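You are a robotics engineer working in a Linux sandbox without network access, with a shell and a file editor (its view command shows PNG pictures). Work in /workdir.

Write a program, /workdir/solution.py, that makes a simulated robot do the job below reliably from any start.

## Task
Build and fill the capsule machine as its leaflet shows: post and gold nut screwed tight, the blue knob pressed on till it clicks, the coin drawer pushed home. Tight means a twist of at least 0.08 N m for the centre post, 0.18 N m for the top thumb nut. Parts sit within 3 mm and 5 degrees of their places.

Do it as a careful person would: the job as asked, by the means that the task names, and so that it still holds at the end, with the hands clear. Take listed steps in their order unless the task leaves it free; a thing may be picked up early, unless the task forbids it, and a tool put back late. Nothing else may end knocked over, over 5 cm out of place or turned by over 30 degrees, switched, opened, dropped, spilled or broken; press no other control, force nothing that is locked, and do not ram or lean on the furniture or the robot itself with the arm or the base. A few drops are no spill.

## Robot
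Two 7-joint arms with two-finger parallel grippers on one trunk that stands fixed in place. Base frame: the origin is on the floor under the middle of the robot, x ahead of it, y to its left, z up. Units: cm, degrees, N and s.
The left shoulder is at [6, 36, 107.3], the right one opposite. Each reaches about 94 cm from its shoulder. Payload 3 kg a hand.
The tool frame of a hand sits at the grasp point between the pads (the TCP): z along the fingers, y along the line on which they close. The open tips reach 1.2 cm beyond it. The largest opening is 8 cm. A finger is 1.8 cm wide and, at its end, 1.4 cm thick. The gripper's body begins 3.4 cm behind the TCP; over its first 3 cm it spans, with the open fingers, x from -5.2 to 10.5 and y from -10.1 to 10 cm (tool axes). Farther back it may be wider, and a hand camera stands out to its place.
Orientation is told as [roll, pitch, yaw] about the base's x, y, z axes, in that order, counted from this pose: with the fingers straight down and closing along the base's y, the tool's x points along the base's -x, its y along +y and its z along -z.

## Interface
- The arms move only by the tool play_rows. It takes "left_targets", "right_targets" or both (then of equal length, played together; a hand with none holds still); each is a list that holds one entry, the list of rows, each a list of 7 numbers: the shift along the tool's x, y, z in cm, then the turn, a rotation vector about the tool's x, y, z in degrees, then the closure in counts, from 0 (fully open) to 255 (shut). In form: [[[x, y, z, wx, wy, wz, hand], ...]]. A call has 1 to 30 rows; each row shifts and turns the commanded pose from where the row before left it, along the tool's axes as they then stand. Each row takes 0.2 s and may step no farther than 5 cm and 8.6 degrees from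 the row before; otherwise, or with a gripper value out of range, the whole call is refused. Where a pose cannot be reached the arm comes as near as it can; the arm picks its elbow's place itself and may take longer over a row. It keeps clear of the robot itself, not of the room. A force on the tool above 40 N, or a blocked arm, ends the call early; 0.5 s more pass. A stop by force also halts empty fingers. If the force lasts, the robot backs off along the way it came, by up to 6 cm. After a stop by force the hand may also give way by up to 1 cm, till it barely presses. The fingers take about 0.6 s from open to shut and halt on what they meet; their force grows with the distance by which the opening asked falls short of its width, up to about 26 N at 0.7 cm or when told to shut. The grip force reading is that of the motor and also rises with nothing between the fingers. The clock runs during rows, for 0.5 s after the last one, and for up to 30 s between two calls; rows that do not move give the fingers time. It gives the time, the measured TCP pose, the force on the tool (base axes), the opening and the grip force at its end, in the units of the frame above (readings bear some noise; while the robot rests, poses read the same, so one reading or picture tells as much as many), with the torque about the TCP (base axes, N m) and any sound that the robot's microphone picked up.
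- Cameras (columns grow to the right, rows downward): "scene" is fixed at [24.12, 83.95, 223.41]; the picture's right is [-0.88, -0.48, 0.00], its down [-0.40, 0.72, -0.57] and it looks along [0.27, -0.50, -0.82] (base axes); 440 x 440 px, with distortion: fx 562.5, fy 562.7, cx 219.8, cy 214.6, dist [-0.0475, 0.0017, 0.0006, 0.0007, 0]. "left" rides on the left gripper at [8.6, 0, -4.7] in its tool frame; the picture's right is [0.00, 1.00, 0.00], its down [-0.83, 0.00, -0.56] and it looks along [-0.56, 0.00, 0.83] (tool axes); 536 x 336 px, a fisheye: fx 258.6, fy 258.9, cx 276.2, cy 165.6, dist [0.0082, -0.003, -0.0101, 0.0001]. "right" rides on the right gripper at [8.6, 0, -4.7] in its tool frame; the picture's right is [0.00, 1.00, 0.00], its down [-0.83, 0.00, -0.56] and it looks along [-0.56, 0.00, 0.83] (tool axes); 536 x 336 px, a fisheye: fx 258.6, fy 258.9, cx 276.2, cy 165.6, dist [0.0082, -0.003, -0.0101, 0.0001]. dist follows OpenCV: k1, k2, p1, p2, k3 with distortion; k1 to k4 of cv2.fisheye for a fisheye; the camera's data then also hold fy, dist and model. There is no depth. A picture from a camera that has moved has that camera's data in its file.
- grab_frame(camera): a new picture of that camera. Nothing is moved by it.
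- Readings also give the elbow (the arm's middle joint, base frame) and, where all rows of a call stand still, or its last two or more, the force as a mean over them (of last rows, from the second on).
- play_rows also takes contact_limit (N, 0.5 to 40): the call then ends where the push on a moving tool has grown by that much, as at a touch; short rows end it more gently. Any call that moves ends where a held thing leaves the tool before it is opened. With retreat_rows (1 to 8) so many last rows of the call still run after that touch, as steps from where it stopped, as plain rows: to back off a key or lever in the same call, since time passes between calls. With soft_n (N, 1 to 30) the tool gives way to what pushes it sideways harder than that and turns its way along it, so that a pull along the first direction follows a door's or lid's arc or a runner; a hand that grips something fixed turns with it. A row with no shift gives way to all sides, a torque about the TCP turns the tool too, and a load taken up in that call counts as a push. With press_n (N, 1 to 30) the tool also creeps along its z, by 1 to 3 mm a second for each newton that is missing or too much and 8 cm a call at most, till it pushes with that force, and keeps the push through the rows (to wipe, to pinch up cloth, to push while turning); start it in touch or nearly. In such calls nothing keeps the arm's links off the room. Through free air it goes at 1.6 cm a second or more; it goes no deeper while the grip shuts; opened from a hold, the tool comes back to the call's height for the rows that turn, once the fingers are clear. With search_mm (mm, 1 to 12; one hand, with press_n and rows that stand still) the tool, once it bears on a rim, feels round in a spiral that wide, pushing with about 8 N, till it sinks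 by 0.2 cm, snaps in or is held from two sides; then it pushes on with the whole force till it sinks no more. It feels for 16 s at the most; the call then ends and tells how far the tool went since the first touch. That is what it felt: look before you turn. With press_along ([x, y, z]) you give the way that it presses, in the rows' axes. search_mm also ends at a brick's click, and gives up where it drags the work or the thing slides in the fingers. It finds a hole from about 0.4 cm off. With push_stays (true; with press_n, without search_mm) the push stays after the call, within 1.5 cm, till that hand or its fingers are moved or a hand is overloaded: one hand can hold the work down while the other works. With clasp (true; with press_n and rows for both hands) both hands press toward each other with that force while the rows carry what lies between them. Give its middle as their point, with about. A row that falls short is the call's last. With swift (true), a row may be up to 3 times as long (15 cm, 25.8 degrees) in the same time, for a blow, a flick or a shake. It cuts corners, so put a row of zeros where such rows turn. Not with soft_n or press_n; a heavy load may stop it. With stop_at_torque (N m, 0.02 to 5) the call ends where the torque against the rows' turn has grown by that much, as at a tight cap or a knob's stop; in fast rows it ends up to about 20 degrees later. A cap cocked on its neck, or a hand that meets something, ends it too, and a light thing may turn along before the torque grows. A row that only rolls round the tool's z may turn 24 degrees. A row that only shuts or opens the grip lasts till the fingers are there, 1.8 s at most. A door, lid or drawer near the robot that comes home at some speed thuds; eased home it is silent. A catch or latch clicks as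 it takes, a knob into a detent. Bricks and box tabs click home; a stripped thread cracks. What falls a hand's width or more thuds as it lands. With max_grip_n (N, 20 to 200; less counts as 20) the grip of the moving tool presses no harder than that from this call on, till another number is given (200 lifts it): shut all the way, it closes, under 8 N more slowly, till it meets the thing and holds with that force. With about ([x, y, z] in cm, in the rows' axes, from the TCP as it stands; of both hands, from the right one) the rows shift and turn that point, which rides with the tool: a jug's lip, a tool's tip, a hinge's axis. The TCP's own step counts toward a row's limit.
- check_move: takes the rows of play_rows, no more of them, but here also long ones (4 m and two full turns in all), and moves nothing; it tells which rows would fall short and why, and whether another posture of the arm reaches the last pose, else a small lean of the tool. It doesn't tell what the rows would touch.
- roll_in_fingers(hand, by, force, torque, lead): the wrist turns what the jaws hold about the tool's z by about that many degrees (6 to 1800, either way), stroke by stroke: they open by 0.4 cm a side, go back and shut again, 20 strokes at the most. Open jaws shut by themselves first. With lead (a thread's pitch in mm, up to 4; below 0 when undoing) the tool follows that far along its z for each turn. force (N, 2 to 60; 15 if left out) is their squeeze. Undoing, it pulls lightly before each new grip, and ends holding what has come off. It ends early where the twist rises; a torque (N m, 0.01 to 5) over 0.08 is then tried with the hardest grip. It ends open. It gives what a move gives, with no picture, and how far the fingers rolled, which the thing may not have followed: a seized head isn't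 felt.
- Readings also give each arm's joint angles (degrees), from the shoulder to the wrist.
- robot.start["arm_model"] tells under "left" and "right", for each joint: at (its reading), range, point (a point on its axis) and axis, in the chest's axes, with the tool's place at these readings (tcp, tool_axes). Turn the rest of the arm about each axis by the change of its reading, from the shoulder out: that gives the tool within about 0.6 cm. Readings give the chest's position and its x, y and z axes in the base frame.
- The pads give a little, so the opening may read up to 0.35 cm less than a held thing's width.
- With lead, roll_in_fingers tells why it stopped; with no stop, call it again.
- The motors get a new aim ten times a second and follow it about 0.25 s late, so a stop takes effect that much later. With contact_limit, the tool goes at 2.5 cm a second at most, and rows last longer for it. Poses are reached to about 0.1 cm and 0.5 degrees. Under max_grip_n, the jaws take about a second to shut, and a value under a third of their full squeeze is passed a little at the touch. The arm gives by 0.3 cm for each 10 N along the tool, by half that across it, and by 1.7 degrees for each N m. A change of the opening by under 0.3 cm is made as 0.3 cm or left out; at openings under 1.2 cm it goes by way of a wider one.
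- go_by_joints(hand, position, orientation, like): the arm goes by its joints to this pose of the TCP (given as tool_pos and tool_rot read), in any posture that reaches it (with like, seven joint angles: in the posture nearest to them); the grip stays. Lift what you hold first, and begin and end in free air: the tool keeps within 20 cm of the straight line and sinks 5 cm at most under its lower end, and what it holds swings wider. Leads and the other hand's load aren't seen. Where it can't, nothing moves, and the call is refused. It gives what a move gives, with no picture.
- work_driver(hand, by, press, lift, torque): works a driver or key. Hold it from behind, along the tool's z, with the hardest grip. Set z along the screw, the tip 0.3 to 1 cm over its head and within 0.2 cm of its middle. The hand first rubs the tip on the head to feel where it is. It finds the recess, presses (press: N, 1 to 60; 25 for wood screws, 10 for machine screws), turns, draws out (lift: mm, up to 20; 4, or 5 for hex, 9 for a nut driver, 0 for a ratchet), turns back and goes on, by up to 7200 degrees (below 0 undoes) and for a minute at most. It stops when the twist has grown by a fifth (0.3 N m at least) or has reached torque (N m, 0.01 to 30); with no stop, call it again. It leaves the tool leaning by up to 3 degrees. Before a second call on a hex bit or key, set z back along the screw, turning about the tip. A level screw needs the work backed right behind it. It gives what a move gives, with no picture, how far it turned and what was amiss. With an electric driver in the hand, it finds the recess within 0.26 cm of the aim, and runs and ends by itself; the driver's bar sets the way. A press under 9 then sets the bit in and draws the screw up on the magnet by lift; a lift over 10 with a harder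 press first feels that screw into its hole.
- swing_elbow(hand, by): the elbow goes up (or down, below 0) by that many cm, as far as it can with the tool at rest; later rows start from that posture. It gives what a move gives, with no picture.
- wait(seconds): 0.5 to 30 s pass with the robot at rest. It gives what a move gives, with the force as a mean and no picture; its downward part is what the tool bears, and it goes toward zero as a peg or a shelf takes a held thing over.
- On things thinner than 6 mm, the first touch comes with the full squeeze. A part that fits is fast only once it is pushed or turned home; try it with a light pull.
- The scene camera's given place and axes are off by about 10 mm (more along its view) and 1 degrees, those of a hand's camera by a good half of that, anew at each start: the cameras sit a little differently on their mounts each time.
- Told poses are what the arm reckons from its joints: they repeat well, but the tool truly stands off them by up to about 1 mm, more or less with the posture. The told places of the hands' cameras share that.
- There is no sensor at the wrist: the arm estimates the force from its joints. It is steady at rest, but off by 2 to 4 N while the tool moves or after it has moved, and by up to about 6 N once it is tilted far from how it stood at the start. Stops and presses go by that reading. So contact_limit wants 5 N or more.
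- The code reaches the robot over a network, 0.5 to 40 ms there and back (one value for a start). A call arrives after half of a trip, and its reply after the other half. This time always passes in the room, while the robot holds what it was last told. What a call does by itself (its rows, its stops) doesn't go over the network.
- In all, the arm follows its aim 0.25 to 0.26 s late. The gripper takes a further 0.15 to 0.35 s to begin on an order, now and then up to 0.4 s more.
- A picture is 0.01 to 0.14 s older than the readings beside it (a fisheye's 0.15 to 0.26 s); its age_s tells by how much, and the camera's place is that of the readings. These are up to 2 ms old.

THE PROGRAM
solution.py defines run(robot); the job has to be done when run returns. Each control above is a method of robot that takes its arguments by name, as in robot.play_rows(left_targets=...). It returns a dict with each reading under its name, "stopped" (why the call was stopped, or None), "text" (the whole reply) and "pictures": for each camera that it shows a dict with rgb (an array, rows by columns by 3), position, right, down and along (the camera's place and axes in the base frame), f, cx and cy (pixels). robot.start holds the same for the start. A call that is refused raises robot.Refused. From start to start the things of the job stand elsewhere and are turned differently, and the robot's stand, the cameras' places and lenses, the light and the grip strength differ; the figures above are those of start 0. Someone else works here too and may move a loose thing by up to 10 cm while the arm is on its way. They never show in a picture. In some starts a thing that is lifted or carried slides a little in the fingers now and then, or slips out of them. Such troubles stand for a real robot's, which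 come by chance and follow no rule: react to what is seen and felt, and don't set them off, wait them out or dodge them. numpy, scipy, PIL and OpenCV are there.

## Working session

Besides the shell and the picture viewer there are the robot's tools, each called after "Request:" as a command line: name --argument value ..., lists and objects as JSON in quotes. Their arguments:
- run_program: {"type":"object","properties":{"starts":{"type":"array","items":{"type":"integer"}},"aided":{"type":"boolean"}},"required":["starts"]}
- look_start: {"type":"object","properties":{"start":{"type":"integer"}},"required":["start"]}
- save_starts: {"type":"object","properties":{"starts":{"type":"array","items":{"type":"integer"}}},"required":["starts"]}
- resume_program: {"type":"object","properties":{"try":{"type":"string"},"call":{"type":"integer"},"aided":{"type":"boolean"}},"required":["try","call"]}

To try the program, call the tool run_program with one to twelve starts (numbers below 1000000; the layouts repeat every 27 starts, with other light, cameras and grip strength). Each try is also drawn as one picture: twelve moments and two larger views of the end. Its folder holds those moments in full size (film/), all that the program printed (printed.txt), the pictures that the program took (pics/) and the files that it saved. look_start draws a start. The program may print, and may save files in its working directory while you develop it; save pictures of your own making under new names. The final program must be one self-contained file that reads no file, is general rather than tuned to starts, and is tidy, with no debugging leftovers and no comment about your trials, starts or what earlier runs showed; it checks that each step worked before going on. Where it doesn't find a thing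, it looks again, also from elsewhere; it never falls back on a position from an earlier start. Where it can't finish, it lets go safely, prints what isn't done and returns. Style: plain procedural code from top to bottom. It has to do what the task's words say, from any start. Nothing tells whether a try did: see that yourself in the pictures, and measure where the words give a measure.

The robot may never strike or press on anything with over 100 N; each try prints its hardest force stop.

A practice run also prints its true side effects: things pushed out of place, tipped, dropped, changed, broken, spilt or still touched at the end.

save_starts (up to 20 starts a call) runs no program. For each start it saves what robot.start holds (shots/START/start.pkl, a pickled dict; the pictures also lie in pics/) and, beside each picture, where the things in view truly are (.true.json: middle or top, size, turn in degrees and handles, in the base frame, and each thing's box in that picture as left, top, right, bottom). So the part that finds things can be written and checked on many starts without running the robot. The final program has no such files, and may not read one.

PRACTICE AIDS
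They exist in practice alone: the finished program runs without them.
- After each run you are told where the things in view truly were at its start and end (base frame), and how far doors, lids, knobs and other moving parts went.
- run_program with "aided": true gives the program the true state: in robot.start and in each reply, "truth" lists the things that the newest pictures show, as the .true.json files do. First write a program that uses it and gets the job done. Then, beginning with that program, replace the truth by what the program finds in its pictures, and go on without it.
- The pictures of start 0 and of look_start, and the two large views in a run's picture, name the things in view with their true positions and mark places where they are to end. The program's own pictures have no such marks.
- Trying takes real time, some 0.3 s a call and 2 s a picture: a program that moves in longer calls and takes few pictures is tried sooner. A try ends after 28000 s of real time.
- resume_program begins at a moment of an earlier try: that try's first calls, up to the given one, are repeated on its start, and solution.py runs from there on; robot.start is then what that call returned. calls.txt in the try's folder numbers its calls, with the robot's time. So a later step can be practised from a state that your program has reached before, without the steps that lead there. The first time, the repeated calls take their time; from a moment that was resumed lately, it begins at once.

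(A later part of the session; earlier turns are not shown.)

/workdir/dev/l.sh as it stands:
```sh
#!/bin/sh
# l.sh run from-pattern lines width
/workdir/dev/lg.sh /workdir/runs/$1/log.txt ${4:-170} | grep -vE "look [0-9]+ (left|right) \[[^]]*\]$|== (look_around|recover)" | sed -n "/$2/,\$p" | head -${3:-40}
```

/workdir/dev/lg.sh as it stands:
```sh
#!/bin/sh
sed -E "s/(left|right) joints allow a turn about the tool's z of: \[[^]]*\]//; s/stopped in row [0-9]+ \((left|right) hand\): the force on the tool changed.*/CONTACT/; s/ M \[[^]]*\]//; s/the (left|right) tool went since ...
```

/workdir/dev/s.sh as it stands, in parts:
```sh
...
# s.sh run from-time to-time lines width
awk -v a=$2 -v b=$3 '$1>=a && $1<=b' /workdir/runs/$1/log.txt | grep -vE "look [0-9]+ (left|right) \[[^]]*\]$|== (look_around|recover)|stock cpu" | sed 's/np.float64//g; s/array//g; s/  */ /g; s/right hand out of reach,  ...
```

Request:
run_program --starts '[14,15,16,17,18,19,20,21,22,23]' --aided false

```text
start 14: the program ran to its end; ended at 980 s after 416 calls; force stops 0; side effects: none; picture: runs/027_start14/film.png
truly, at the start (base frame, cm): capsule machine base middle [71.0, -5.1, 78.8], turned -97.0 degrees; capsule wheel middle [64.8, 11.5, 75.2], turned -84.0 degrees; ring capsule middle [68.2, -17.5, 75.7], turned 113.0 degrees; ring capsule middle [68.5, -26.5, 75.7], turned -167.0 degrees; ring capsule middle [61.9, -17.0, 75.7], turned 134.0 degrees; ring capsule middle [61.7, -28.5, 75.7], turned 178.0 degrees; hopper tube middle [79.4, 22.9, 77.6], turned -87.0 degrees; hopper lid middle [79.9, -23.6, 75.9], turned -87.0 degrees; coin drawer middle [63.7, 23.7, 74.9], turned -44.0 degrees; centre post middle [88.6, 35.2, 78.9], turned -62.0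 degrees; top thumb nut middle [82.3, 12.6, 74.9], turned -90.0 degrees; turn knob middle [77.6, 36.4, 74.9], turned -100.0 degrees; tall wire hoop middle [79.0, 42.6, 80.3], turned 0.0 degrees; low wire hoop middle [79.0, 46.1, 78.5], turned 0.0 degrees
truly, at the end (base frame, cm): capsule machine base middle [71.1, -5.3, 78.8], turned -98.0 degrees; capsule wheel middle [74.2, -5.7, 81.2], turned 173.0 degrees; ring capsule middle [76.9, -3.7, 82.1], turned 121.0 degrees; ring capsule middle [72.2, -3.1, 82.1], turned -39.0 degrees; ring capsule middle [76.3, -8.4, 82.1], turned 66.0 degrees; ring capsule middle [71.5, -7.8, 82.1], turned 171.0 degrees; hopper tube middle [74.2, -5.7, 83.6], turned -112.0 degrees; hopper lid middle [74.2, -5.7, 88.4], turned -81.0 degrees; coin drawer middle [63.5, -7.5, 75.3], turned -98.0 degrees; centre post middle [74.3, -5.7, 87.0], turned -100.0 degrees; top thumb nut middle [74.3, -5.7, 91.3], turned -148.0 degrees; turn knob middle [64.5, -7.7, 78.9], turned 175.0 degrees; tall wire hoop middle [79.0, 42.6, 80.3], turned 0.0 degrees; low wire hoop middle [79.0, 46.1, 78.5], turned 0.0 degrees; tall wire hoop middle [79.0, 50.2, 80.3], turned 0.0 degrees; hoop block middle [79.0, 48.0, 75.0], turned -90.0 degrees
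The machine is built and filled.

start 15: the program ran to its end; ended at 1132 s after 476 calls; force stops 0; side effects: none; picture: runs/027_start15/film.png
truly, at the start (base frame, cm): capsule machine base middle [71.3, -6.8, 78.8], turned -92.0 degrees; capsule wheel middle [66.0, 12.3, 75.2], turned -89.0 degrees; ring capsule middle [69.1, -18.5, 75.7], turned 116.0 degrees; ring capsule middle [70.0, -28.6, 75.7], turned 170.0 degrees; ring capsule middle [62.3, -17.7, 75.7], turned 119.0 degrees; ring capsule middle [61.7, -25.8, 75.7], turned 157.0 degrees; hopper tube middle [78.8, 23.1, 77.6], turned -86.0 degrees; hopper lid middle [79.5, -23.3, 75.9], turned -92.0 degrees; coin drawer middle [64.1, 24.9, 74.9], turned -83.0 degrees; centre post middle [90.4, 27.4, 78.9], turned -74.0 degrees; top thumb nut middle [81.8, 8.9, 74.9], turned -82.0 degrees; turn knob middle [59.9, 31.5, 74.9], turned -57.0 degrees; tall wire hoop middle [79.0, 42.6, 80.3], turned 0.0 degrees; low wire hoop middle [79.0, 46.1, 78.5], turned 0.0 degrees; tall wire hoop middle [79.0, 50.2, 80.3], turned 0.0 degrees; post holder middle [90.4, 27.4, 75.0], turned -74.0 degrees
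truly, at the end (base frame, cm): capsule machine base middle [71.7, -6.8, 78.8], turned -94.0 degrees; capsule wheel middle [74.8, -7.0, 81.2], turned 176.0 degrees; ring capsule middle [72.6, -4.5, 82.1], turned 1.0 degrees; ring capsule middle [77.4, -4.8, 82.1], turned -150.0 degrees; ring capsule middle [72.3, -9.3, 82.1], turned 114.0 degrees; ring capsule middle [77.0, -9.6, 82.1], turned 167.0 degrees; hopper tube middle [74.8, -7.0, 83.6], turned -117.0 degrees; hopper lid middle [74.9, -7.0, 88.4], turned -82.0 degrees; coin drawer middle [64.3, -9.6, 75.3], turned -94.0 degrees; centre post middle [74.9, -7.0, 87.0], turned -93.0 degrees; top thumb nut middle [74.9, -7.0, 91.3], turned -136.0 degrees; turn knob middle [65.3, -9.6, 78.9], turned 29.0 degrees; tall wire hoop middle [79.0, 42.6, 80.3], turned 0.0 degrees; low wire hoop middle [79.0, 46.1, 78.5], turned 0.0 degrees; tall wire hoop middle [79.0, 50.2, 80.3], turned 0.0 degrees; hoop block middle [79.0, 48.0, 75.0], turned -90.0 degrees
The machine is built and filled.

start 16: the program ran to its end; ended at 967 s after 412 calls; force stops 0; side effects: none; picture: runs/027_start16/film.png
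truly, at the start (base frame, cm): capsule machine base middle [73.2, -5.5, 78.8], turned -96.0 degrees; capsule wheel middle [65.6, 13.1, 75.2], turned -69.0 degrees; ring capsule middle [59.2, -5.4, 75.7], turned 149.0 degrees; ring capsule middle [79.6, -24.6, 75.7], turned 148.0 degrees; ring capsule middle [68.0, -23.4, 75.7], turned 129.0 degrees; ring capsule middle [59.3, -21.3, 75.7], turned -172.0 degrees; hopper tube middle [80.1, 23.2, 77.6], turned -89.0 degrees; hopper lid middle [90.0, -23.1, 75.9], turned -95.0 degrees; coin drawer middle [63.9, 25.1, 74.9], turned -112.0 degrees; centre post middle [77.6, 36.4, 78.9], turned -96.0 degrees; top thumb nut middle [86.6, 9.2, 74.9], turned -64.0 degrees; turn knob middle [71.1, 32.6, 74.9], turned -105.0 degrees; tall wire hoop middle [79.0, 42.6, 80.3], turned 0.0 degrees; low wire hoop middle [79.0, 46.1, 78.5], turned 0.0 degrees; post holder middle [77.6, 36.4, 75.0], turned -96.0 degrees; tall wire hoop middle [79.0, 50.2, 80.3], turned 0.0 degrees
truly, at the end (base frame, cm): capsule machine base middle [73.4, -5.7, 78.8], turned -97.0 degrees; capsule wheel middle [76.5, -6.1, 81.2], turned 173.0 degrees; ring capsule middle [73.8, -8.1, 82.1], turned -173.0 degrees; ring capsule middle [79.1, -4.0, 82.1], turned 156.0 degrees; ring capsule middle [74.4, -3.5, 82.1], turned -162.0 degrees; ring capsule middle [78.6, -8.7, 82.1], turned 153.0 degrees; hopper tube middle [76.5, -6.0, 83.6], turned -96.0 degrees; hopper lid middle [76.5, -6.0, 88.4], turned -88.0 degrees; coin drawer middle [65.8, -8.0, 75.3], turned -97.0 degrees; centre post middle [76.5, -6.1, 87.0], turned -179.0 degrees; top thumb nut middle [76.5, -6.1, 91.3], turned -125.0 degrees; turn knob middle [66.8, -8.2, 78.9], turned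 -102.0 degrees; tall wire hoop middle [79.0, 42.6, 80.3], turned 0.0 degrees; low wire hoop middle [79.0, 46.1, 78.5], turned 0.0 degrees; tall wire hoop middle [79.0, 50.2, 80.3], turned 0.0 degrees; post holder middle [77.6, 36.4, 75.0], turned -96.0 degrees
The machine is built and filled.

start 17: the program ran to its end; ended at 956 s after 448 calls; force stops 0; side effects: none; picture: runs/027_start17/film.png
truly, at the start (base frame, cm): capsule machine base middle [77.3, -6.9, 78.8], turned -86.0 degrees; capsule wheel middle [64.9, 13.1, 75.2], turned -84.0 degrees; ring capsule middle [70.6, -18.6, 75.7], turned 103.0 degrees; ring capsule middle [71.9, -24.4, 75.7], turned 151.0 degrees; ring capsule middle [60.3, -14.6, 75.7], turned 125.0 degrees; ring capsule middle [58.6, -26.8, 75.7], turned 148.0 degrees; hopper tube middle [79.7, 23.5, 77.6], turned -91.0 degrees; hopper lid middle [82.8, -23.0, 75.9], turned -85.0 degrees; coin drawer middle [66.9, 23.6, 74.9], turned -76.0 degrees; centre post middle [91.9, 22.8, 78.9], turned -82.0 degrees; top thumb nut middle [76.3, 6.7, 74.9], turned -103.0 degrees; turn knob middle [72.8, 33.7, 74.9], turned -76.0 degrees; tall wire hoop middle [79.0, 42.6, 80.3], turned 0.0 degrees; low wire hoop middle [79.0, 46.1, 78.5], turned 0.0 degrees; tall wire hoop middle [79.0, 50.2, 80.3], turned 0.0 degrees; hoop block middle [79.0, 48.0, 75.0], turned -90.0 degrees
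truly, at the end (base frame, cm): capsule machine base middle [74.6, -6.3, 78.8], turned -82.0 degrees; capsule wheel middle [77.7, -5.9, 81.2], turned -82.0 degrees; ring capsule middle [80.4, -7.9, 82.1], turned 5.0 degrees; ring capsule middle [79.7, -3.2, 82.1], turned 174.0 degrees; ring capsule middle [75.0, -3.9, 82.1], turned 71.0 degrees; ring capsule middle [75.6, -8.5, 82.1], turned -174.0 degrees; hopper tube middle [77.7, -5.9, 83.6], turned -114.0 degrees; hopper lid middle [77.6, -6.0, 88.4], turned -77.0 degrees; coin drawer middle [67.8, -10.5, 75.3], turned -82.0 degrees; centre post middle [77.7, -5.9, 87.0], turned -89.0 degrees; top thumb nut middle [77.7, -5.9, 91.3], turned -137.0 degrees; turn knob middle [68.8, -10.4, 78.9], turned -83.0 degrees; tall wire hoop middle [79.0, 42.6, 80.3], turned 0.0 degrees; low wire hoop middle [79.0, 46.1, 78.5], turned 0.0 degrees; tall wire hoop middle [79.0, 50.2, 80.3], turned 0.0 degrees; hoop block middle [79.0, 48.0, 75.0], turned -90.0 degrees
The machine is built and filled.

start 18: the program ran to its end; ended at 1874 s after 1267 calls; force stops 1, the hardest at 40 N; side effects: none; picture: runs/027_start18/film.png
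truly, at the start (base frame, cm): capsule machine base middle [76.7, -6.6, 78.8], turned -86.0 degrees; capsule wheel middle [65.5, 10.6, 75.2], turned -67.0 degrees; ring capsule middle [61.5, -4.1, 75.7], turned 141.0 degrees; ring capsule middle [71.2, -21.7, 75.7], turned 174.0 degrees; ring capsule middle [69.8, -26.6, 75.7], turned 96.0 degrees; ring capsule middle [58.9, -23.5, 75.7], turned 176.0 degrees; hopper tube middle [78.6, 23.8, 77.6], turned -90.0 degrees; hopper lid middle [82.6, -23.6, 75.9], turned -92.0 degrees; coin drawer middle [64.5, 25.2, 74.9], turned -113.0 degrees; centre post middle [91.0, 27.8, 78.9], turned -76.0 degrees; top thumb nut middle [81.7, 9.8, 74.9], turned -58.0 degrees; turn knob middle [78.6, 36.7, 74.9], turned -103.0 degrees; tall wire hoop middle [79.0, 42.6, 80.3], turned 0.0 degrees; low wire hoop middle [79.0, 46.1, 78.5], turned 0.0 degrees; tall wire hoop middle [79.0, 50.2, 80.3], turned 0.0 degrees; hoop block middle [79.0, 48.0, 75.0], turned -90.0 degrees
truly, at the end (base frame, cm): capsule machine base middle [85.6, -7.5, 78.8], turned -84.0 degrees; capsule wheel middle [88.7, -7.1, 81.2], turned -85.0 degrees; ring capsule middle [86.1, -5.0, 82.1], turned 42.0 degrees; ring capsule middle [71.2, -21.7, 75.7], turned 174.0 degrees; ring capsule middle [63.8, -10.0, 75.7], turned -96.0 degrees; ring capsule middle [86.6, -9.7, 82.1], turned -132.0 degrees; hopper tube middle [78.6, 23.8, 77.6], turned -90.0 degrees; hopper lid middle [82.6, -23.6, 75.9], turned -92.0 degrees; coin drawer middle [64.5, 25.2, 74.9], turned -113.0 degrees; centre post middle [91.0, 27.8, 78.9], turned -76.0 degrees; top thumb nut middle [81.7, 9.8, 74.9], turned -58.0 degrees; turn knob middle [78.6, 36.7, 74.9], turned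 -103.0 degrees; tall wire hoop middle [79.0, 42.6, 80.3], turned 0.0 degrees; low wire hoop middle [79.0, 46.1, 78.5], turned 0.0 degrees; tall wire hoop middle [79.0, 50.2, 80.3], turned 0.0 degrees; hoop block middle [79.0, 48.0, 75.0], turned -90.0 degrees
Stopped: it slipped out of the fingers. Not done: put in capsule 3, put in capsule 4, put the post on the stud, screw the post down, tighten the post, put the tube in, put the lid on, put the nut on, screw the nut tight, press the knob on, push the drawer home

start 19: the program ran to its end; ended at 935 s after 399 calls; force stops 0; side effects: none; picture: runs/027_start19/film.png
truly, at the start (base frame, cm): capsule machine base middle [71.7, -6.0, 78.8], turned -86.0 degrees; capsule wheel middle [63.8, 11.3, 75.2], turned -82.0 degrees; ring capsule middle [71.9, -18.3, 75.7], turned 96.0 degrees; ring capsule middle [68.3, -26.7, 75.7], turned 163.0 degrees; ring capsule middle [63.1, -17.2, 75.7], turned 101.0 degrees; ring capsule middle [57.7, -21.8, 75.7], turned -177.0 degrees; hopper tube middle [82.7, 23.8, 77.6], turned -93.0 degrees; hopper lid middle [84.7, -23.3, 75.9], turned -82.0 degrees; coin drawer middle [62.9, 27.8, 74.9], turned -98.0 degrees; centre post middle [78.5, 36.8, 78.9], turned -90.0 degrees; top thumb nut middle [77.1, 6.7, 74.9], turned -56.0 degrees; turn knob middle [69.4, 36.2, 74.9], turned -106.0 degrees; tall wire hoop middle [79.0, 42.6, 80.3], turned 0.0 degrees; low wire hoop middle [79.0, 46.1, 78.5], turned 0.0 degrees; post holder middle [78.5, 36.8, 75.0], turned -90.0 degrees; tall wire hoop middle [79.0, 50.2, 80.3], turned 0.0 degrees
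truly, at the end (base frame, cm): capsule machine base middle [71.7, -6.0, 78.8], turned -87.0 degrees; capsule wheel middle [74.9, -5.9, 81.2], turned -86.0 degrees; ring capsule middle [77.4, -8.1, 82.1], turned 122.0 degrees; ring capsule middle [72.3, -3.6, 82.1], turned 150.0 degrees; ring capsule middle [72.7, -8.4, 82.1], turned -129.0 degrees; hopper tube middle [74.8, -5.8, 83.6], turned -106.0 degrees; hopper lid middle [74.8, -5.8, 88.4], turned -65.0 degrees; coin drawer middle [64.6, -9.5, 75.3], turned -87.0 degrees; centre post middle [74.8, -5.8, 87.0], turned 167.0 degrees; top thumb nut middle [74.8, -5.8, 91.3], turned -58.0 degrees; turn knob middle [65.6, -9.5, 78.9], turned -87.0 degrees; tall wire hoop middle [79.0, 42.6, 80.3], turned 0.0 degrees; low wire hoop middle [79.0, 46.1, 78.5], turned 0.0 degrees; tall wire hoop middle [79.0, 50.2, 80.3], turned 0.0 degrees; post holder middle [78.5, 36.8, 75.0], turned -90.0 degrees; hoop block middle [79.0, 48.0, 75.0], turned -90.0 degrees
The machine is built and filled.

start 20: the program ran to its end; ended at 1082 s after 541 calls; force stops 0; side effects: none; picture: runs/027_start20/film.png
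truly, at the start (base frame, cm): capsule machine base middle [73.0, -4.9, 78.8], turned -93.0 degrees; capsule wheel middle [68.3, 10.9, 75.2], turned -82.0 degrees; ring capsule middle [69.6, -15.8, 75.7], turned 98.0 degrees; ring capsule middle [68.0, -22.1, 75.7], turned -170.0 degrees; ring capsule middle [58.7, -6.8, 75.7], turned 116.0 degrees; ring capsule middle [60.8, -23.2, 75.7], turned 156.0 degrees; hopper tube middle [82.1, 22.9, 77.6], turned -93.0 degrees; hopper lid middle [80.1, -23.3, 75.9], turned -89.0 degrees; coin drawer middle [61.2, 27.2, 74.9], turned -62.0 degrees; centre post middle [76.6, 35.6, 78.9], turned -54.0 degrees; top thumb nut middle [79.3, 12.0, 74.9], turned -78.0 degrees; turn knob middle [61.4, 35.1, 74.9], turned -116.0 degrees; tall wire hoop middle [79.0, 42.6, 80.3], turned 0.0 degrees; post holder middle [76.6, 35.6, 75.0], turned -54.0 degrees; low wire hoop middle [79.0, 46.1, 78.5], turned 0.0 degrees; tall wire hoop middle [79.0, 50.2, 80.3], turned 0.0 degrees
truly, at the end (base frame, cm): capsule machine base middle [72.6, -5.5, 78.8], turned -99.0 degrees; capsule wheel middle [75.7, -5.9, 81.2], turned -98.0 degrees; ring capsule middle [78.4, -3.9, 82.1], turned 28.0 degrees; ring capsule middle [73.7, -3.2, 82.1], turned -102.0 degrees; ring capsule middle [73.0, -7.9, 82.1], turned 154.0 degrees; ring capsule middle [77.7, -8.6, 82.1], turned 133.0 degrees; hopper tube middle [75.7, -6.0, 83.6], turned -102.0 degrees; hopper lid middle [75.7, -6.0, 88.4], turned -68.0 degrees; coin drawer middle [65.0, -7.6, 75.3], turned -99.0 degrees; centre post middle [75.7, -6.0, 87.0], turned -153.0 degrees; top thumb nut middle [75.7, -6.0, 91.3], turned -108.0 degrees; turn knob middle [65.9, -7.8, 78.9], turned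 -41.0 degrees; tall wire hoop middle [79.0, 42.6, 80.3], turned 0.0 degrees; low wire hoop middle [79.0, 46.1, 78.5], turned 0.0 degrees; post holder middle [76.6, 35.6, 75.0], turned -54.0 degrees; tall wire hoop middle [79.0, 50.2, 80.3], turned 0.0 degrees
The machine is built and filled.

start 21: the program ran to its end; ended at 1580 s after 872 calls; force stops 0; side effects: none; picture: runs/027_start21/film.png
truly, at the start (base frame, cm): capsule machine base middle [78.6, -6.3, 78.8], turned -93.0 degrees; capsule wheel middle [69.7, 9.3, 75.2], turned -86.0 degrees; ring capsule middle [59.7, -12.5, 75.7], turned 89.0 degrees; ring capsule middle [68.9, -18.8, 75.7], turned 147.0 degrees; ring capsule middle [64.4, -12.9, 75.7], turned 90.0 degrees; ring capsule middle [61.7, -18.2, 75.7], turned 179.0 degrees; hopper tube middle [82.9, 24.5, 77.6], turned -84.0 degrees; hopper lid middle [80.1, -24.0, 75.9], turned -86.0 degrees; coin drawer middle [66.7, 21.5, 74.9], turned -68.0 degrees; centre post middle [85.4, 36.1, 78.9], turned -62.0 degrees; top thumb nut middle [79.1, 13.1, 74.9], turned -97.0 degrees; turn knob middle [72.3, 36.4, 74.9], turned -118.0 degrees; tall wire hoop middle [79.0, 42.6, 80.3], turned 0.0 degrees; low wire hoop middle [79.0, 46.1, 78.5], turned 0.0 degrees; tall wire hoop middle [79.0, 50.2, 80.3], turned 0.0 degrees; post holder middle [85.4, 36.1, 75.0], turned -62.0 degrees
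truly, at the end (base frame, cm): capsule machine base middle [74.5, -4.3, 78.8], turned -92.0 degrees; capsule wheel middle [77.6, -4.4, 81.2], turned -91.0 degrees; ring capsule middle [75.3, -1.9, 82.1], turned 73.0 degrees; ring capsule middle [80.1, -2.0, 82.1], turned 86.0 degrees; ring capsule middle [80.0, -6.7, 82.1], turned -17.0 degrees; ring capsule middle [75.2, -6.7, 82.1], turned -153.0 degrees; hopper tube middle [82.9, 24.5, 77.6], turned -84.0 degrees; hopper lid middle [80.1, -24.0, 75.9], turned -86.0 degrees; coin drawer middle [66.7, 21.5, 74.9], turned -68.0 degrees; centre post middle [83.2, 39.9, 76.6], turned 47.0 degrees; top thumb nut middle [79.1, 13.1, 74.9], turned -97.0 degrees; turn knob middle [72.3, 36.4, 74.9], turned -118.0 degrees; tall wire hoop middle [79.0, 42.6, 80.2], turned 0.0 degrees; low wire hoop middle [79.0, 46.1, 78.5], turned 0.0 degrees; tall wire hoop middle [79.0, 50.2, 80.2], turned 0.0 degrees; hoop block middle [79.0, 48.0, 75.0], turned -90.0 degrees
Stopped: the fingers did not close on it as they should. Not done: put the post on the stud, screw the post down, tighten the post, put the tube in, put the lid on, put the nut on, screw the nut tight, press the knob on, push the drawer home

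start 22: the program ran to its end; ended at 1087 s after 592 calls; force stops 0; side effects: none; picture: runs/027_start22/film.png
truly, at the start (base frame, cm): capsule machine base middle [76.0, -5.6, 78.8], turned -86.0 degrees; capsule wheel middle [66.2, 11.4, 75.2], turned -73.0 degrees; ring capsule middle [60.6, -10.3, 75.7], turned 134.0 degrees; ring capsule middle [68.1, -25.6, 75.7], turned -173.0 degrees; ring capsule middle [70.0, -19.1, 75.7], turned 134.0 degrees; ring capsule middle [61.6, -21.6, 75.7], turned 176.0 degrees; hopper tube middle [82.9, 19.9, 77.6], turned -78.0 degrees; hopper lid middle [83.3, -21.9, 75.9], turned -80.0 degrees; coin drawer middle [67.8, 23.6, 74.9], turned -88.0 degrees; centre post middle [85.2, 35.9, 78.9], turned -70.0 degrees; top thumb nut middle [81.8, 5.5, 74.9], turned -86.0 degrees; turn knob middle [59.4, 22.7, 74.9], turned -112.0 degrees; tall wire hoop middle [79.0, 42.6, 80.3], turned 0.0 degrees; low wire hoop middle [79.0, 46.1, 78.5], turned 0.0 degrees
truly, at the end (base frame, cm): capsule machine base middle [73.8, -7.9, 78.8], turned -88.0 degrees; capsule wheel middle [77.0, -7.8, 81.2], turned -87.0 degrees; ring capsule middle [74.7, -10.4, 82.1], turned -177.0 degrees; ring capsule middle [79.5, -10.1, 82.1], turned -125.0 degrees; ring capsule middle [79.2, -5.3, 82.1], turned 107.0 degrees; ring capsule middle [74.5, -5.5, 82.1], turned -75.0 degrees; hopper tube middle [77.0, -7.8, 83.6], turned -90.0 degrees; hopper lid middle [76.9, -7.8, 88.4], turned -64.0 degrees; coin drawer middle [66.7, -11.5, 75.3], turned -88.0 degrees; centre post middle [77.0, -7.8, 87.0], turned -143.0 degrees; top thumb nut middle [77.0, -7.8, 91.3], turned -119.0 degrees; turn knob middle [67.7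, -11.4, 78.9], turned 26.0 degrees; tall wire hoop middle [79.0, 42.6, 80.3], turned 0.0 degrees; low wire hoop middle [79.0, 46.1, 78.5], turned 0.0 degrees; tall wire hoop middle [79.0, 50.2, 80.3], turned 0.0 degrees; hoop block middle [79.0, 48.0, 75.0], turned -90.0 degrees
The machine is built and filled.

start 23: the program ran to its end; ended at 1170 s after 633 calls; force stops 0; side effects: none; picture: runs/027_start23/film.png
truly, at the start (base frame, cm): capsule machine base middle [74.3, -6.5, 78.8], turned -85.0 degrees; capsule wheel middle [67.7, 11.8, 75.2], turned -70.0 degrees; ring capsule middle [69.9, -18.3, 75.7], turned 113.0 degrees; ring capsule middle [71.4, -25.0, 75.7], turned -172.0 degrees; ring capsule middle [61.9, -19.5, 75.7], turned 83.0 degrees; ring capsule middle [58.2, -25.8, 75.7], turned 151.0 degrees; hopper tube middle [81.9, 24.0, 77.6], turned -97.0 degrees; hopper lid middle [82.8, -23.6, 75.9], turned -87.0 degrees; coin drawer middle [65.4, 23.2, 74.9], turned -102.0 degrees; centre post middle [84.5, 35.6, 78.9], turned -69.0 degrees; top thumb nut middle [83.5, 4.4, 74.9], turned -87.0 degrees; turn knob middle [76.5, 34.9, 74.9], turned -70.0 degrees; tall wire hoop middle [79.0, 42.6, 80.3], turned 0.0 degrees; low wire hoop middle [79.0, 46.1, 78.5], turned 0.0 degrees; tall wire hoop middle [79.0, 50.2, 80.3], turned 0.0 degrees; post holder middle [84.5, 35.6, 75.0], turned -69.0 degrees
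truly, at the end (base frame, cm): capsule machine base middle [68.1, -8.4, 78.8], turned -89.0 degrees; capsule wheel middle [71.2, -8.4, 81.2], turned -179.0 degrees; ring capsule middle [68.8, -6.1, 82.1], turned -21.0 degrees; ring capsule middle [73.6, -6.0, 82.1], turned 174.0 degrees; ring capsule middle [73.6, -10.8, 82.1], turned 144.0 degrees; ring capsule middle [68.9, -10.9, 82.1], turned -177.0 degrees; hopper tube middle [71.2, -8.4, 83.6], turned -112.0 degrees; hopper lid middle [71.2, -8.4, 88.4], turned -72.0 degrees; coin drawer middle [60.9, -11.8, 75.3], turned -89.0 degrees; centre post middle [71.2, -8.4, 87.0], turned -129.0 degrees; top thumb nut middle [71.2, -8.4, 91.3], turned -158.0 degrees; turn knob middle [61.9, -11.8, 78.9], turned -129.0 degrees; tall wire hoop middle [79.0, 42.6, 80.3], turned 0.0 degrees; low wire hoop middle [79.0, 46.1, 78.5], turned 0.0 degrees; tall wire hoop middle [79.0, 50.2, 80.3], turned 0.0 degrees; hoop block middle [79.0, 48.0, 75.0], turned -90.0 degrees
The machine is built and filled.
```

```bash
cd /workdir; grep -nE "==|!|plan" runs/027_start18/log.txt | grep -v "look_around\|== recover" | sed 's/np.float64//g; s/array//g; s/  */ /g' | cut -c1-150 | head -70
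```

```text
1: 0.0 #0 == survey
23: 71.9 #47 == draw_base_near
24: 91.5 #49 plan base [79.78 -6.35 74. ] right yaw 4 tilt 10 room 2.0 cpu 2.7
28: 98.2 #53 !locate False
43: 98.2 #67 !plan none base [88.73 -7.14 74. ]
44: 98.2 #67 == seat_part wheel
45: 98.2 #68 plan wheel [65.46 10.65 74. ] right yaw -158 tilt -40 room 2.0 cpu 0.5
53: 122.9 #82 !slid 
63: 135.2 #92 == seat_capsule
64: 135.2 #93 plan capsule [ 58.91 -23.53 74. ] right yaw 0 tilt 20 room 2.0 cpu 1.6
81: 168.0 #114 == seat_capsule
82: 173.5 #116 plan capsule [61.45 -4.08 74. ] left yaw -120 tilt -45 room 2.0 cpu 1.3
98: 202.5 #138 == seat_capsule
99: 202.5 #138 !plan none capsule [ 69.76 -26.61 74. ]
100: 202.5 #138 !plan none capsule [ 71.13 -21.7 74. ]
101: 218.0 #142 plan capsule [ 69.76 -26.61 74. ] right yaw 75 tilt -0 room 2.0 cpu 6.2
107: 230.8 #152 == stand_aside right
112: 243.7 #161 !plan none capsule [64.01 -9.93 74. ]
113: 243.7 #161 !plan none capsule [ 71.13 -21.7 74. ]
114: 243.7 #162 plan capsule [64.01 -9.93 74. ] right yaw -45 tilt -0 room 2.0 cpu 6.7
120: 260.4 #171 == stand_aside right
125: 276.2 #181 !plan none capsule [63.97 -9.96 74. ]
126: 276.2 #181 !plan none capsule [ 71.13 -21.7 74. ]
127: 276.2 #182 plan capsule [63.97 -9.96 74. ] right yaw 180 tilt -0 room 2.0 cpu 6.7
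133: 293.5 #191 == stand_aside right
138: 303.1 #200 !plan none capsule [ 63.99 -10. 74. ]
139: 303.1 #200 !plan none capsule [ 71.13 -21.7 74. ]
140: 303.1 #201 plan capsule [ 63.99 -10. 74. ] right yaw 180 tilt -0 room 2.0 cpu 6.6
146: 320.2 #210 == stand_aside right
151: 331.7 #219 !plan none capsule [63.91 -9.98 74. ]
152: 331.7 #219 !plan none capsule [ 71.13 -21.7 74. ]
153: 331.7 #220 plan capsule [63.91 -9.98 74. ] right yaw 105 tilt -0 room 2.0 cpu 6.3
159: 348.2 #229 == stand_aside right
164: 358.0 #238 !plan none capsule [ 63.94 -10.03 74. ]
165: 358.0 #238 !plan none capsule [ 71.13 -21.7 74. ]
166: 358.0 #239 plan capsule [ 63.94 -10.03 74. ] right yaw 90 tilt -0 room 2.0 cpu 6.8
172: 375.2 #248 == stand_aside right
177: 388.1 #257 !plan none capsule [ 63.99 -10.01 74. ]
178: 388.1 #257 !plan none capsule [ 71.13 -21.7 74. ]
179: 388.1 #258 plan capsule [ 63.99 -10.01 74. ] right yaw -45 tilt -0 room 2.0 cpu 6.5
185: 404.6 #267 == stand_aside right
190: 413.9 #276 !plan none capsule [64.08 -9.99 74. ]
191: 413.9 #276 !plan none capsule [ 71.13 -21.7 74. ]
192: 413.9 #277 plan capsule [64.08 -9.99 74. ] right yaw -45 tilt -0 room 2.0 cpu 6.4
198: 430.8 #286 == stand_aside right
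203: 440.2 #295 !plan none capsule [64.03 -9.95 74. ]
204: 440.2 #295 !plan none capsule [ 71.13 -21.7 74. ]
205: 440.2 #296 plan capsule [64.03 -9.95 74. ] right yaw -45 tilt -0 room 2.0 cpu 6.6
211: 457.3 #305 == stand_aside right
216: 466.7 #314 !! Setback in fetch it was never where it had been seen
219: 468.3 #315 == seat_capsule
220: 468.3 #315 !plan none capsule [64.04 -9.93 74. ]
221: 468.3 #315 !plan none capsule [ 71.13 -21.7 74. ]
222: 468.3 #316 plan capsule [64.04 -9.93 74. ] right yaw -45 tilt -0 room 2.0 cpu 5.9
228: 485.2 #325 == stand_aside right
235: 494.5 #334 !locate False
236: 494.5 #334 !plan none capsule [65.53 -8.73 74. ]
237: 494.5 #334 !plan none capsule [ 71.13 -21.7 74. ]
238: 494.5 #335 plan capsule [65.53 -8.73 74. ] right yaw 0 tilt -0 room 2.0 cpu 6.6
244: 512.9 #344 == stand_aside right
249: 524.7 #353 !plan none capsule [63.94 -9.99 74. ]
250: 524.7 #353 !plan none capsule [ 71.13 -21.7 74. ]
251: 524.7 #354 plan capsule [63.94 -9.99 74. ] right yaw 90 tilt -0 room 2.0 cpu 6.2
257: 541.7 #364 == stand_aside right
262: 551.5 #373 !plan none capsule [63.97 -9.99 74. ]
263: 551.5 #373 !plan none capsule [ 71.13 -21.7 74. ]
264: 551.5 #374 plan capsule [63.97 -9.99 74. ] right yaw 75 tilt -0 room 2.0 cpu 6.1
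270: 567.6 #383 == stand_aside right
275: 580.1 #392 !plan none capsule [64.01 -9.98 74. ]
276: 580.1 #392 !plan none capsule [ 71.13 -21.7 74. ]
```

View /workdir/runs/027_start18/film.png

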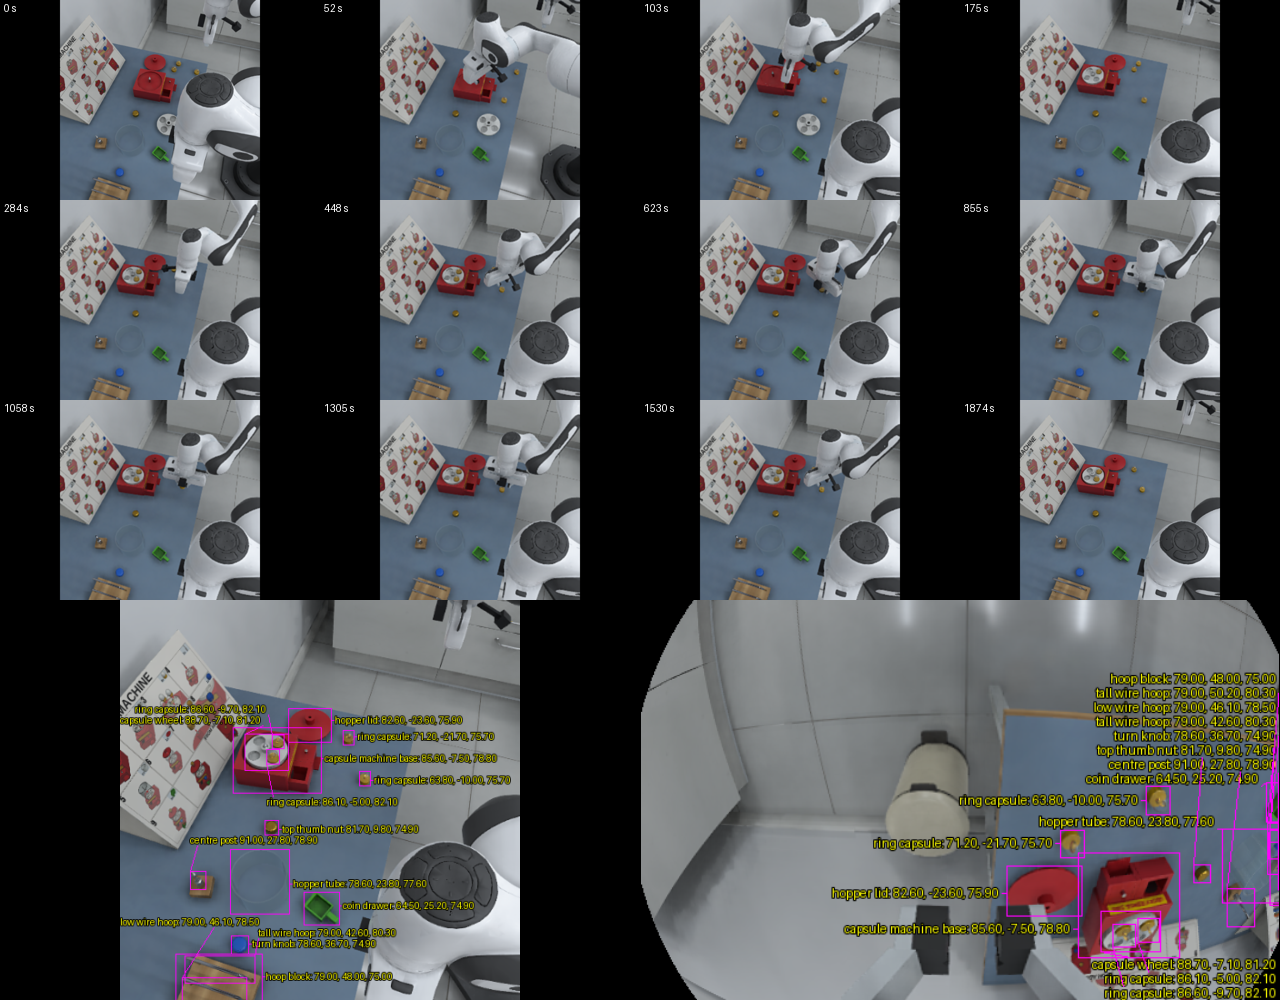

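```bash
cd /workdir && dev/l.sh 027_start21 "seat_part post" 60 230
```

```text
 341.3 #212 == seat_part post
 348.7 #214   plan post [85.4  36.13 74.5 ] left yaw -105 tilt -30 room 2.0 cpu 2.6
 355.6 #218      refit post sup 0.68 seen 59 match 0.85 moved [-0.01  0.02  0.  ] 
 355.6 #218      refit tube sup 0.96 seen 23 match 0.85 moved [-0.07 -0.06  0.  ] 
 361.4 #223    look 49 left [85.4  36.16 82.57] held 
 361.4 #223   held w 0.52 seems [0.01 0.   0.02] sup 0.67/24 
 361.4 #225     play left {} [85.38, 36.16, 93.91] F [0.5, -1.0, -0.6] w 0.0  the held thing left the tool; the commanded pose is now the measured one
 363.2 #225 !! Setback in play it slipped out of the fingers
 378.8 #239   seek post 3 cpu 0.0 [(array([85.43, 36.18, 74.5 ]), 0, 0, np.float64(0.47), '')]
 378.8 #239   stock cpu 0.0 LOST [] [('lid', [80.1, -24.0]), ('drawer', [66.6, 21.6]), ('knob', [72.3, 36.4]), ('holder', [85.4, 36.1]), ('nut', [79.2, 13.2]), ('tube', [83.0, 24.5]), ('base', [77.6, -4.4]), ('post', [85.4, 36.2])
 378.8 #239 == seat_part post
 378.8 #240   plan post [85.43 36.18 74.5 ] left yaw -105 tilt -30 room 2.0 cpu 2.5
 387.3 #244      refit tube sup 0.96 seen 23 match 0.85 moved [ 0.03 -0.06  0.  ] 
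 387.3 #244      refit post sup 0.46 seen 59 match 0.85 moved [-0.05  0.12  0.  ] 
 393.2 #248 !! Setback in shut_on the fingers did not close on it as they should
 396.6 #252   stock cpu 0.0 LOST ['post'] [('lid', [80.1, -24.0]), ('drawer', [66.6, 21.6]), ('knob', [72.3, 36.4]), ('holder', [85.4, 36.1]), ('nut', [79.2, 13.2]), ('tube', [83.0, 24.5]), ('base', [77.6, -4.4])]
 441.1 #277   stock cpu 0.1 LOST ['post'] [('lid', [80.1, -24.0]), ('drawer', [66.6, 21.6]), ('knob', [72.3, 36.4]), ('holder', [85.4, 36.1]), ('nut', [79.2, 13.2]), ('tube', [83.0, 24.5]), ('base', [77.6, -4.4])]
 479.1 #294   stock cpu 0.1 LOST [] [('lid', [80.1, -24.0]), ('drawer', [66.6, 21.6]), ('knob', [72.3, 36.4]), ('holder', [85.4, 36.1]), ('nut', [79.2, 13.2]), ('tube', [83.0, 24.5]), ('base', [77.6, -4.4]), ('post', [85.2, 35.8])
 479.1 #294 == seat_part post
 479.1 #295   plan post [85.25 35.84 74.5 ] left yaw -105 tilt -30 room 2.0 cpu 2.5
 487.6 #299      refit tube sup 0.90 seen 21 match 0.85 moved [ 0.01 -0.06  0.  ] 
 487.6 #299      refit post sup 0.19 seen 59 match 0.85 moved [-0.04 -0.15  0.  ] 
 487.6 #299   stock cpu 0.0 LOST ['post'] [('lid', [80.1, -24.0]), ('drawer', [66.6, 21.6]), ('knob', [72.3, 36.4]), ('holder', [85.4, 36.1]), ('nut', [79.2, 13.2]), ('tube', [83.0, 24.5]), ('base', [77.6, -4.4])]
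 490.1 #302   stock cpu 0.0 LOST ['post'] [('lid', [80.1, -24.0]), ('drawer', [66.6, 21.6]), ('knob', [72.3, 36.4]), ('holder', [85.4, 36.1]), ('nut', [79.2, 13.2]), ('tube', [83.0, 24.5]), ('base', [77.6, -4.4])]
 533.8 #327   stock cpu 0.1 LOST ['post'] [('lid', [80.1, -24.0]), ('drawer', [66.6, 21.6]), ('knob', [72.3, 36.4]), ('holder', [85.4, 36.1]), ('nut', [79.2, 13.2]), ('tube', [83.0, 24.5]), ('base', [77.6, -4.4])]
 571.6 #344   stock cpu 0.1 LOST ['post'] [('lid', [80.1, -24.0]), ('drawer', [66.6, 21.6]), ('knob', [72.3, 36.4]), ('holder', [85.4, 36.1]), ('nut', [79.2, 13.2]), ('tube', [83.0, 24.5]), ('base', [77.6, -4.4])]
 617.7 #369   seek post 7 cpu 9.4 [(array([87.25, 36.05, 75.04]), 80, np.float64(0.54), np.float64(0.61), '')]
 617.7 #369   stock cpu 9.4 LOST [] [('lid', [80.1, -24.0]), ('drawer', [66.6, 21.6]), ('knob', [72.3, 36.4]), ('holder', [85.4, 36.1]), ('nut', [79.2, 13.2]), ('tube', [83.0, 24.5]), ('base', [77.6, -4.4]), ('post', [87.3, 36.1])
 617.7 #369   !locate False
 617.7 #369   !plan none post [87.25 36.05 75.04]
 617.7 #369   !plan none post [87.25 36.05 75.04]
 617.7 #369 !! Setback in fetch can't get at the post
 683.5 #395   seek post 7 cpu 8.4 [(array([69.93, 72.85, 74.8 ]), 90, np.float64(0.58), np.float64(0.48), '')]
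 683.5 #395   stock cpu 8.4 LOST [] [('lid', [80.1, -24.0]), ('drawer', [66.6, 21.6]), ('knob', [72.3, 36.4]), ('holder', [85.4, 36.1]), ('nut', [79.2, 13.2]), ('tube', [83.0, 24.5]), ('base', [77.6, -4.4]), ('post', [69.9, 72.9])
 683.5 #395 == seat_part post
 683.5 #396   plan post [69.93 72.85 74.8 ] left yaw 94 tilt 10 room 2.0 cpu 2.9
 706.4 #401      refit post sup 0.35 seen 81 match 0.85 moved [ 0.04 -0.2   0.  ] 
 709.4 #404   seek post 2 cpu 0.6 []
 709.4 #404   stock cpu 0.6 LOST ['post'] [('lid', [80.1, -24.0]), ('drawer', [66.6, 21.6]), ('knob', [72.3, 36.4]), ('holder', [85.4, 36.1]), ('nut', [79.2, 13.2]), ('tube', [83.0, 24.5]), ('base', [77.6, -4.4])]
 753.0 #429   seek post 7 cpu 10.5 [(array([70.29, 65.01, 74.8 ]), 90, np.float64(0.6), np.float64(0.5), '')]
 753.0 #429   stock cpu 10.5 LOST [] [('lid', [80.1, -24.0]), ('drawer', [66.6, 21.6]), ('knob', [72.3, 36.4]), ('holder', [85.4, 36.1]), ('nut', [79.2, 13.2]), ('tube', [83.0, 24.5]), ('base', [77.6, -4.4]), ('post', [70.3, 65.0]
 753.0 #429   !locate False
 753.0 #430    check left hand would fall short: row 6, 7, 8, 9 (row 6: the arm is stretched; short by 2.7 cm and 23.0 degrees; another posture of the arm reaches the last pose)
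 753.0 #431   plan post [70.29 65.01 74.8 ] left yaw -84 tilt 20 room 2.0 cpu 2.7
 771.9 #434      refit post sup 0.35 seen 81 match 0.85 moved [-0.27  0.69  0.  ] 
 774.9 #437   seek post 2 cpu 0.0 [(array([85.42, 37.43, 74.5 ]), 0, 0, np.float64(0.41), '')]
 774.9 #437   stock cpu 0.0 LOST [] [('lid', [80.1, -24.0]), ('drawer', [66.6, 21.6]), ('knob', [72.3, 36.4]), ('holder', [85.4, 36.1]), ('nut', [79.2, 13.2]), ('tube', [83.0, 24.5]), ('base', [77.6, -4.4]), ('post', [85.4, 37.4])
 774.9 #437   !locate False
 774.9 #438   plan post [85.42 37.43 74.5 ] left yaw -105 tilt -30 room 2.0 cpu 2.4
 782.8 #442      refit tube sup 0.96 seen 24 match 0.85 moved [-0.05 -0.08  0.  ] 
 782.8 #442      refit post sup 0.37 seen 59 match 0.85 moved [0.15 0.19 0.  ] 
 782.8 #442   stock cpu 0.0 LOST ['post'] [('lid', [80.1, -24.0]), ('drawer', [66.6, 21.6]), ('knob', [72.3, 36.4]), ('holder', [85.4, 36.1]), ('nut', [79.2, 13.2]), ('tube', [83.0, 24.5]), ('base', [77.6, -4.4])]
 785.4 #445   stock cpu 0.0 LOST ['post'] [('lid', [80.1, -24.0]), ('drawer', [66.6, 21.6]), ('knob', [72.3, 36.4]), ('holder', [85.4, 36.1]), ('nut', [79.2, 13.2]), ('tube', [83.0, 24.5]), ('base', [77.6, -4.4])]
 828.9 #470   stock cpu 0.1 LOST ['post'] [('lid', [80.1, -24.0]), ('drawer', [66.6, 21.6]), ('knob', [72.3, 36.4]), ('holder', [85.4, 36.1]), ('nut', [79.2, 13.2]), ('tube', [83.0, 24.5]), ('base', [77.6, -4.4])]
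 866.6 #487   stock cpu 0.1 LOST [] [('lid', [80.1, -24.0]), ('drawer', [66.6, 21.6]), ('knob', [72.3, 36.4]), ('holder', [85.4, 36.1]), ('nut', [79.2, 13.2]), ('tube', [83.0, 24.5]), ('base', [77.6, -4.4]), ('post', [85.3, 35.9])
 866.6 #487   !locate False
 866.6 #488   plan post [85.27 35.86 74.5 ] left yaw -105 tilt -30 room 2.0 cpu 2.7
 874.4 #491      refit tube sup 1.00 seen 23 match 0.85 moved [-0.02 -0.08  0.  ] 
 874.4 #491      refit post sup 0.19 seen 59 match 0.85 moved [-0.15 -0.17  0.  ] 
 874.4 #491   stock cpu 0.0 LOST [] [('lid', [80.1, -24.0]), ('drawer', [66.6, 21.6]), ('knob', [72.3, 36.4]), ('holder', [85.4, 36.1]), ('nut', [79.2, 13.2]), ('tube', [83.0, 24.5]), ('base', [77.6, -4.4]), ('post', [85.3, 36.2])
```

View /workdir/runs/027_start21/film.png

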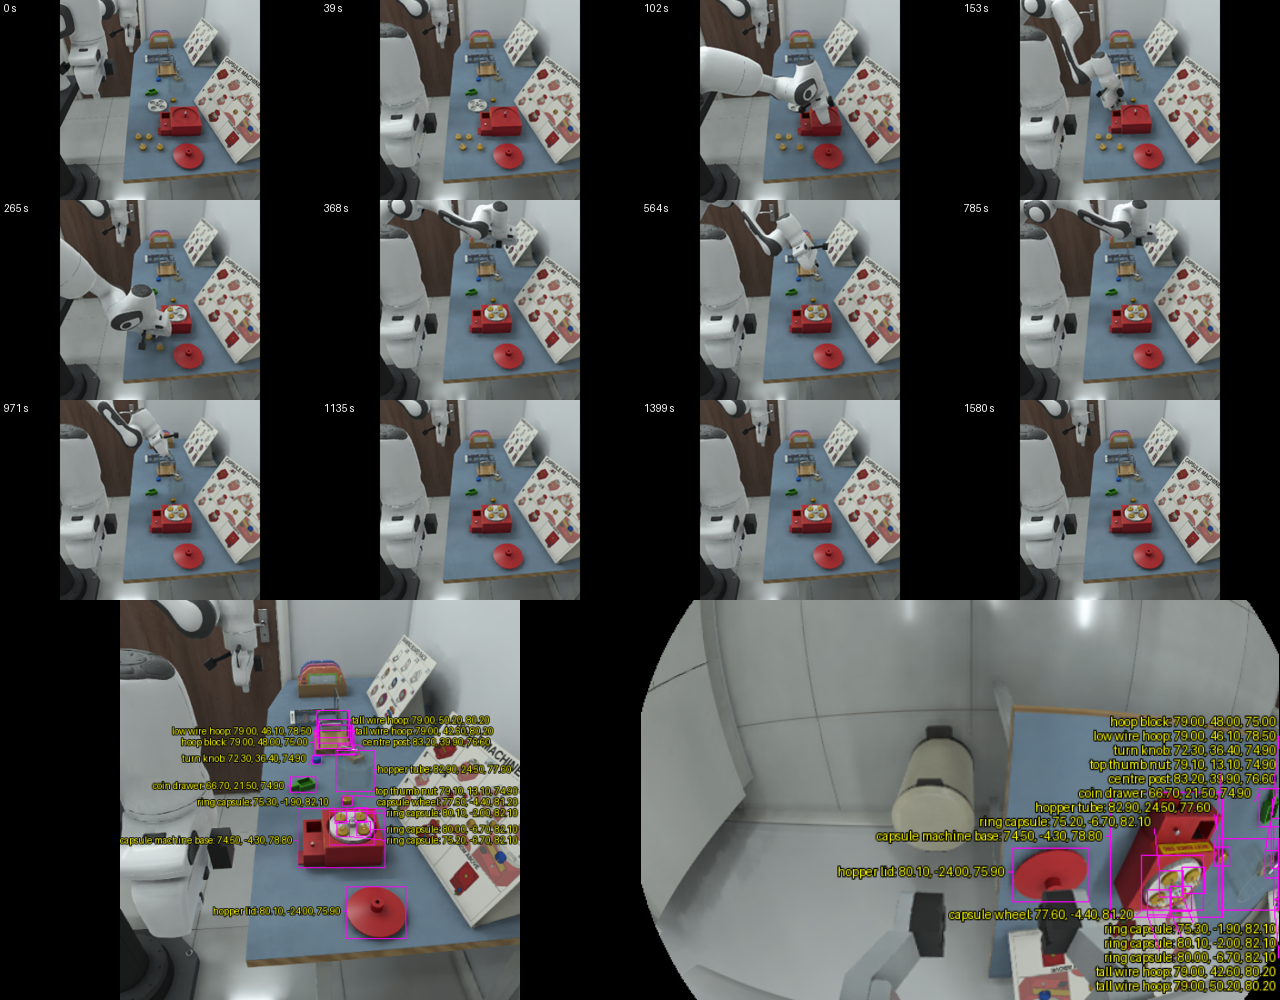

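```bash
cd /workdir && cat dev/lib.py; grep -E "look (4[89]|5[0-9]) " runs/027_start21/log.txt | cut -c1-80
```

```text
import glob,pickle,sys,time
exec(''.join(open(f).read() for f in sorted(glob.glob('/workdir/src/[0-9]*.py'))))
np.set_printoptions(precision=2,suppress=True,linewidth=160)
def LV(path):
    pic,r,tr=pickle.load(open(path,'rb')); h='left' if path.split('/')[-1][0]=='l' else 'right'
    v=make_view(h,pic,r); v['truth']=tr; v['name']=path; return v
def views(s,run='015'): return [LV(f) for f in sorted(glob.glob(f'/workdir/runs/{run}_start{s}/[lr][0-9].pkl'))]
KIND={'capsule machine base':'base','capsule wheel':'wheel','ring capsule':'capsule','hopper tube':'tube','hopper lid':'lid','coin drawer':'drawer','centre post':'post','top thumb nut':'nut','turn knob':'knob','post holder':'holder'}
MID={'base':(-3.15,0,4.78),'wheel':(0,0,1.25),'capsule':(0,0,1.73),'tube':(0,0,3.6),'lid':(0,0,1.95),'drawer':(0,0,0.92),'post':(0,0,4.45),'nut':(0,0,0.9),'knob':(0,0,0.9),'holder':(0,0,1)}
def truth_things(lists,flat=True):
    seen={}
    for l in lists:
        for t in l or []:
            if t['name'] in KIND: seen[(t['name'],tuple(t['centre']))]=t
    out=[]
    for t in seen.values():
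        k=KIND[t['name']];R=turn((t['yaw']+90)*Z);p=np.array(t['centre'])-R@MID[k]
        if flat: p[2]=74.5 if k=='post' else 74
        out.append(new_thing(k,p,R))
    return out
def draw(v,things,size=480,others=None,full=False,pad=10):
    uv=np.vstack([project(v,outline(v,t,things if others is None else others)[0]) for t in things]+[np.zeros((0,2))])
    if full or not len(uv): c=np.array([268,168.]);s=size/536;H=int(336*s)
    else: c=(uv.min(0)+uv.max(0))/2;s=size/((uv.max(0)-uv.min(0)).max()+2*pad);H=size
    A=np.array([[-s,0,size/2+s*c[0]],[0,-s,H/2+s*c[1]]])
    im=cv2.warpAffine(v['rgb'],A,(size,H),flags=cv2.INTER_CUBIC).clip(0,255).astype(np.uint8)[...,::-1].copy()
    col=(255,0,255) if things and things[0]['kind']=='drawer' else (0,255,0)
    for q in uv@A[:,:2].T+A[:,2]: cv2.circle(im,tuple(np.round(q*16).astype(int)),16,col,-1,cv2.LINE_AA,4)
    return im
def sheet(ims,cols=4):
    ims=list(ims)
    H=max(i.shape[0] for i in ims);W=max(i.shape[1] for i in ims)
    ims=[cv2.copyMakeBorder(i,0,H-i.shape[0],0,W-i.shape[1],cv2.BORDER_CONSTANT) for i in ims]
    while len(ims)%cols: ims.append(ims[0]*0)
    cv2.imwrite('/workdir/pics/m.png',np.vstack([np.hstack(ims[i:i+cols]) for i in range(0,len(ims),cols)]))
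def LD(run,n):
    h,pic,r,tr,st=pickle.load(open(f'/workdir/runs/{run}/v{n:03d}.pkl','rb'))
    for k,v in st.items():
        if isinstance(v,dict): globals()[k].clear();globals()[k].update(v)
        else: globals()[k][:]=v
    NOW.update(r);pic['rgb']=cv2.imdecode(pic['rgb'],1)
    v=make_view(h,pic,r);v['truth']=tr;return v
def tr(v,k): return [(t['centre'],t['yaw'],t['tilt']) for t in v['truth'] if KIND.get(t['name'])==k]
 355.6 #218    look 48 left [85.4  36.18 89.59]
 361.4 #223    look 49 left [85.4  36.16 82.57] held 
 372.8 #233    look 50 left [83.95 24.01 96.06]
 375.8 #236    look 51 left [84.07 36.01 95.94]
 378.8 #239    look 52 left [77.   29.98 96.03]
 387.3 #244    look 53 left [85.47 36.14 89.58]
 396.6 #252    look 54 left [85.38 36.28 94.57]
 409.2 #256    look 55 right [ 73.97 -27.1   96.01]
 412.6 #259    look 56 right [71.91 -5.99 96.02]
 415.6 #262    look 57 right [61.98 -4.04 96.05]
 431.7 #268    look 58 left [62.1   8.02 96.  ]
 434.9 #271    look 59 left [72.97 19.99 96.01]
```

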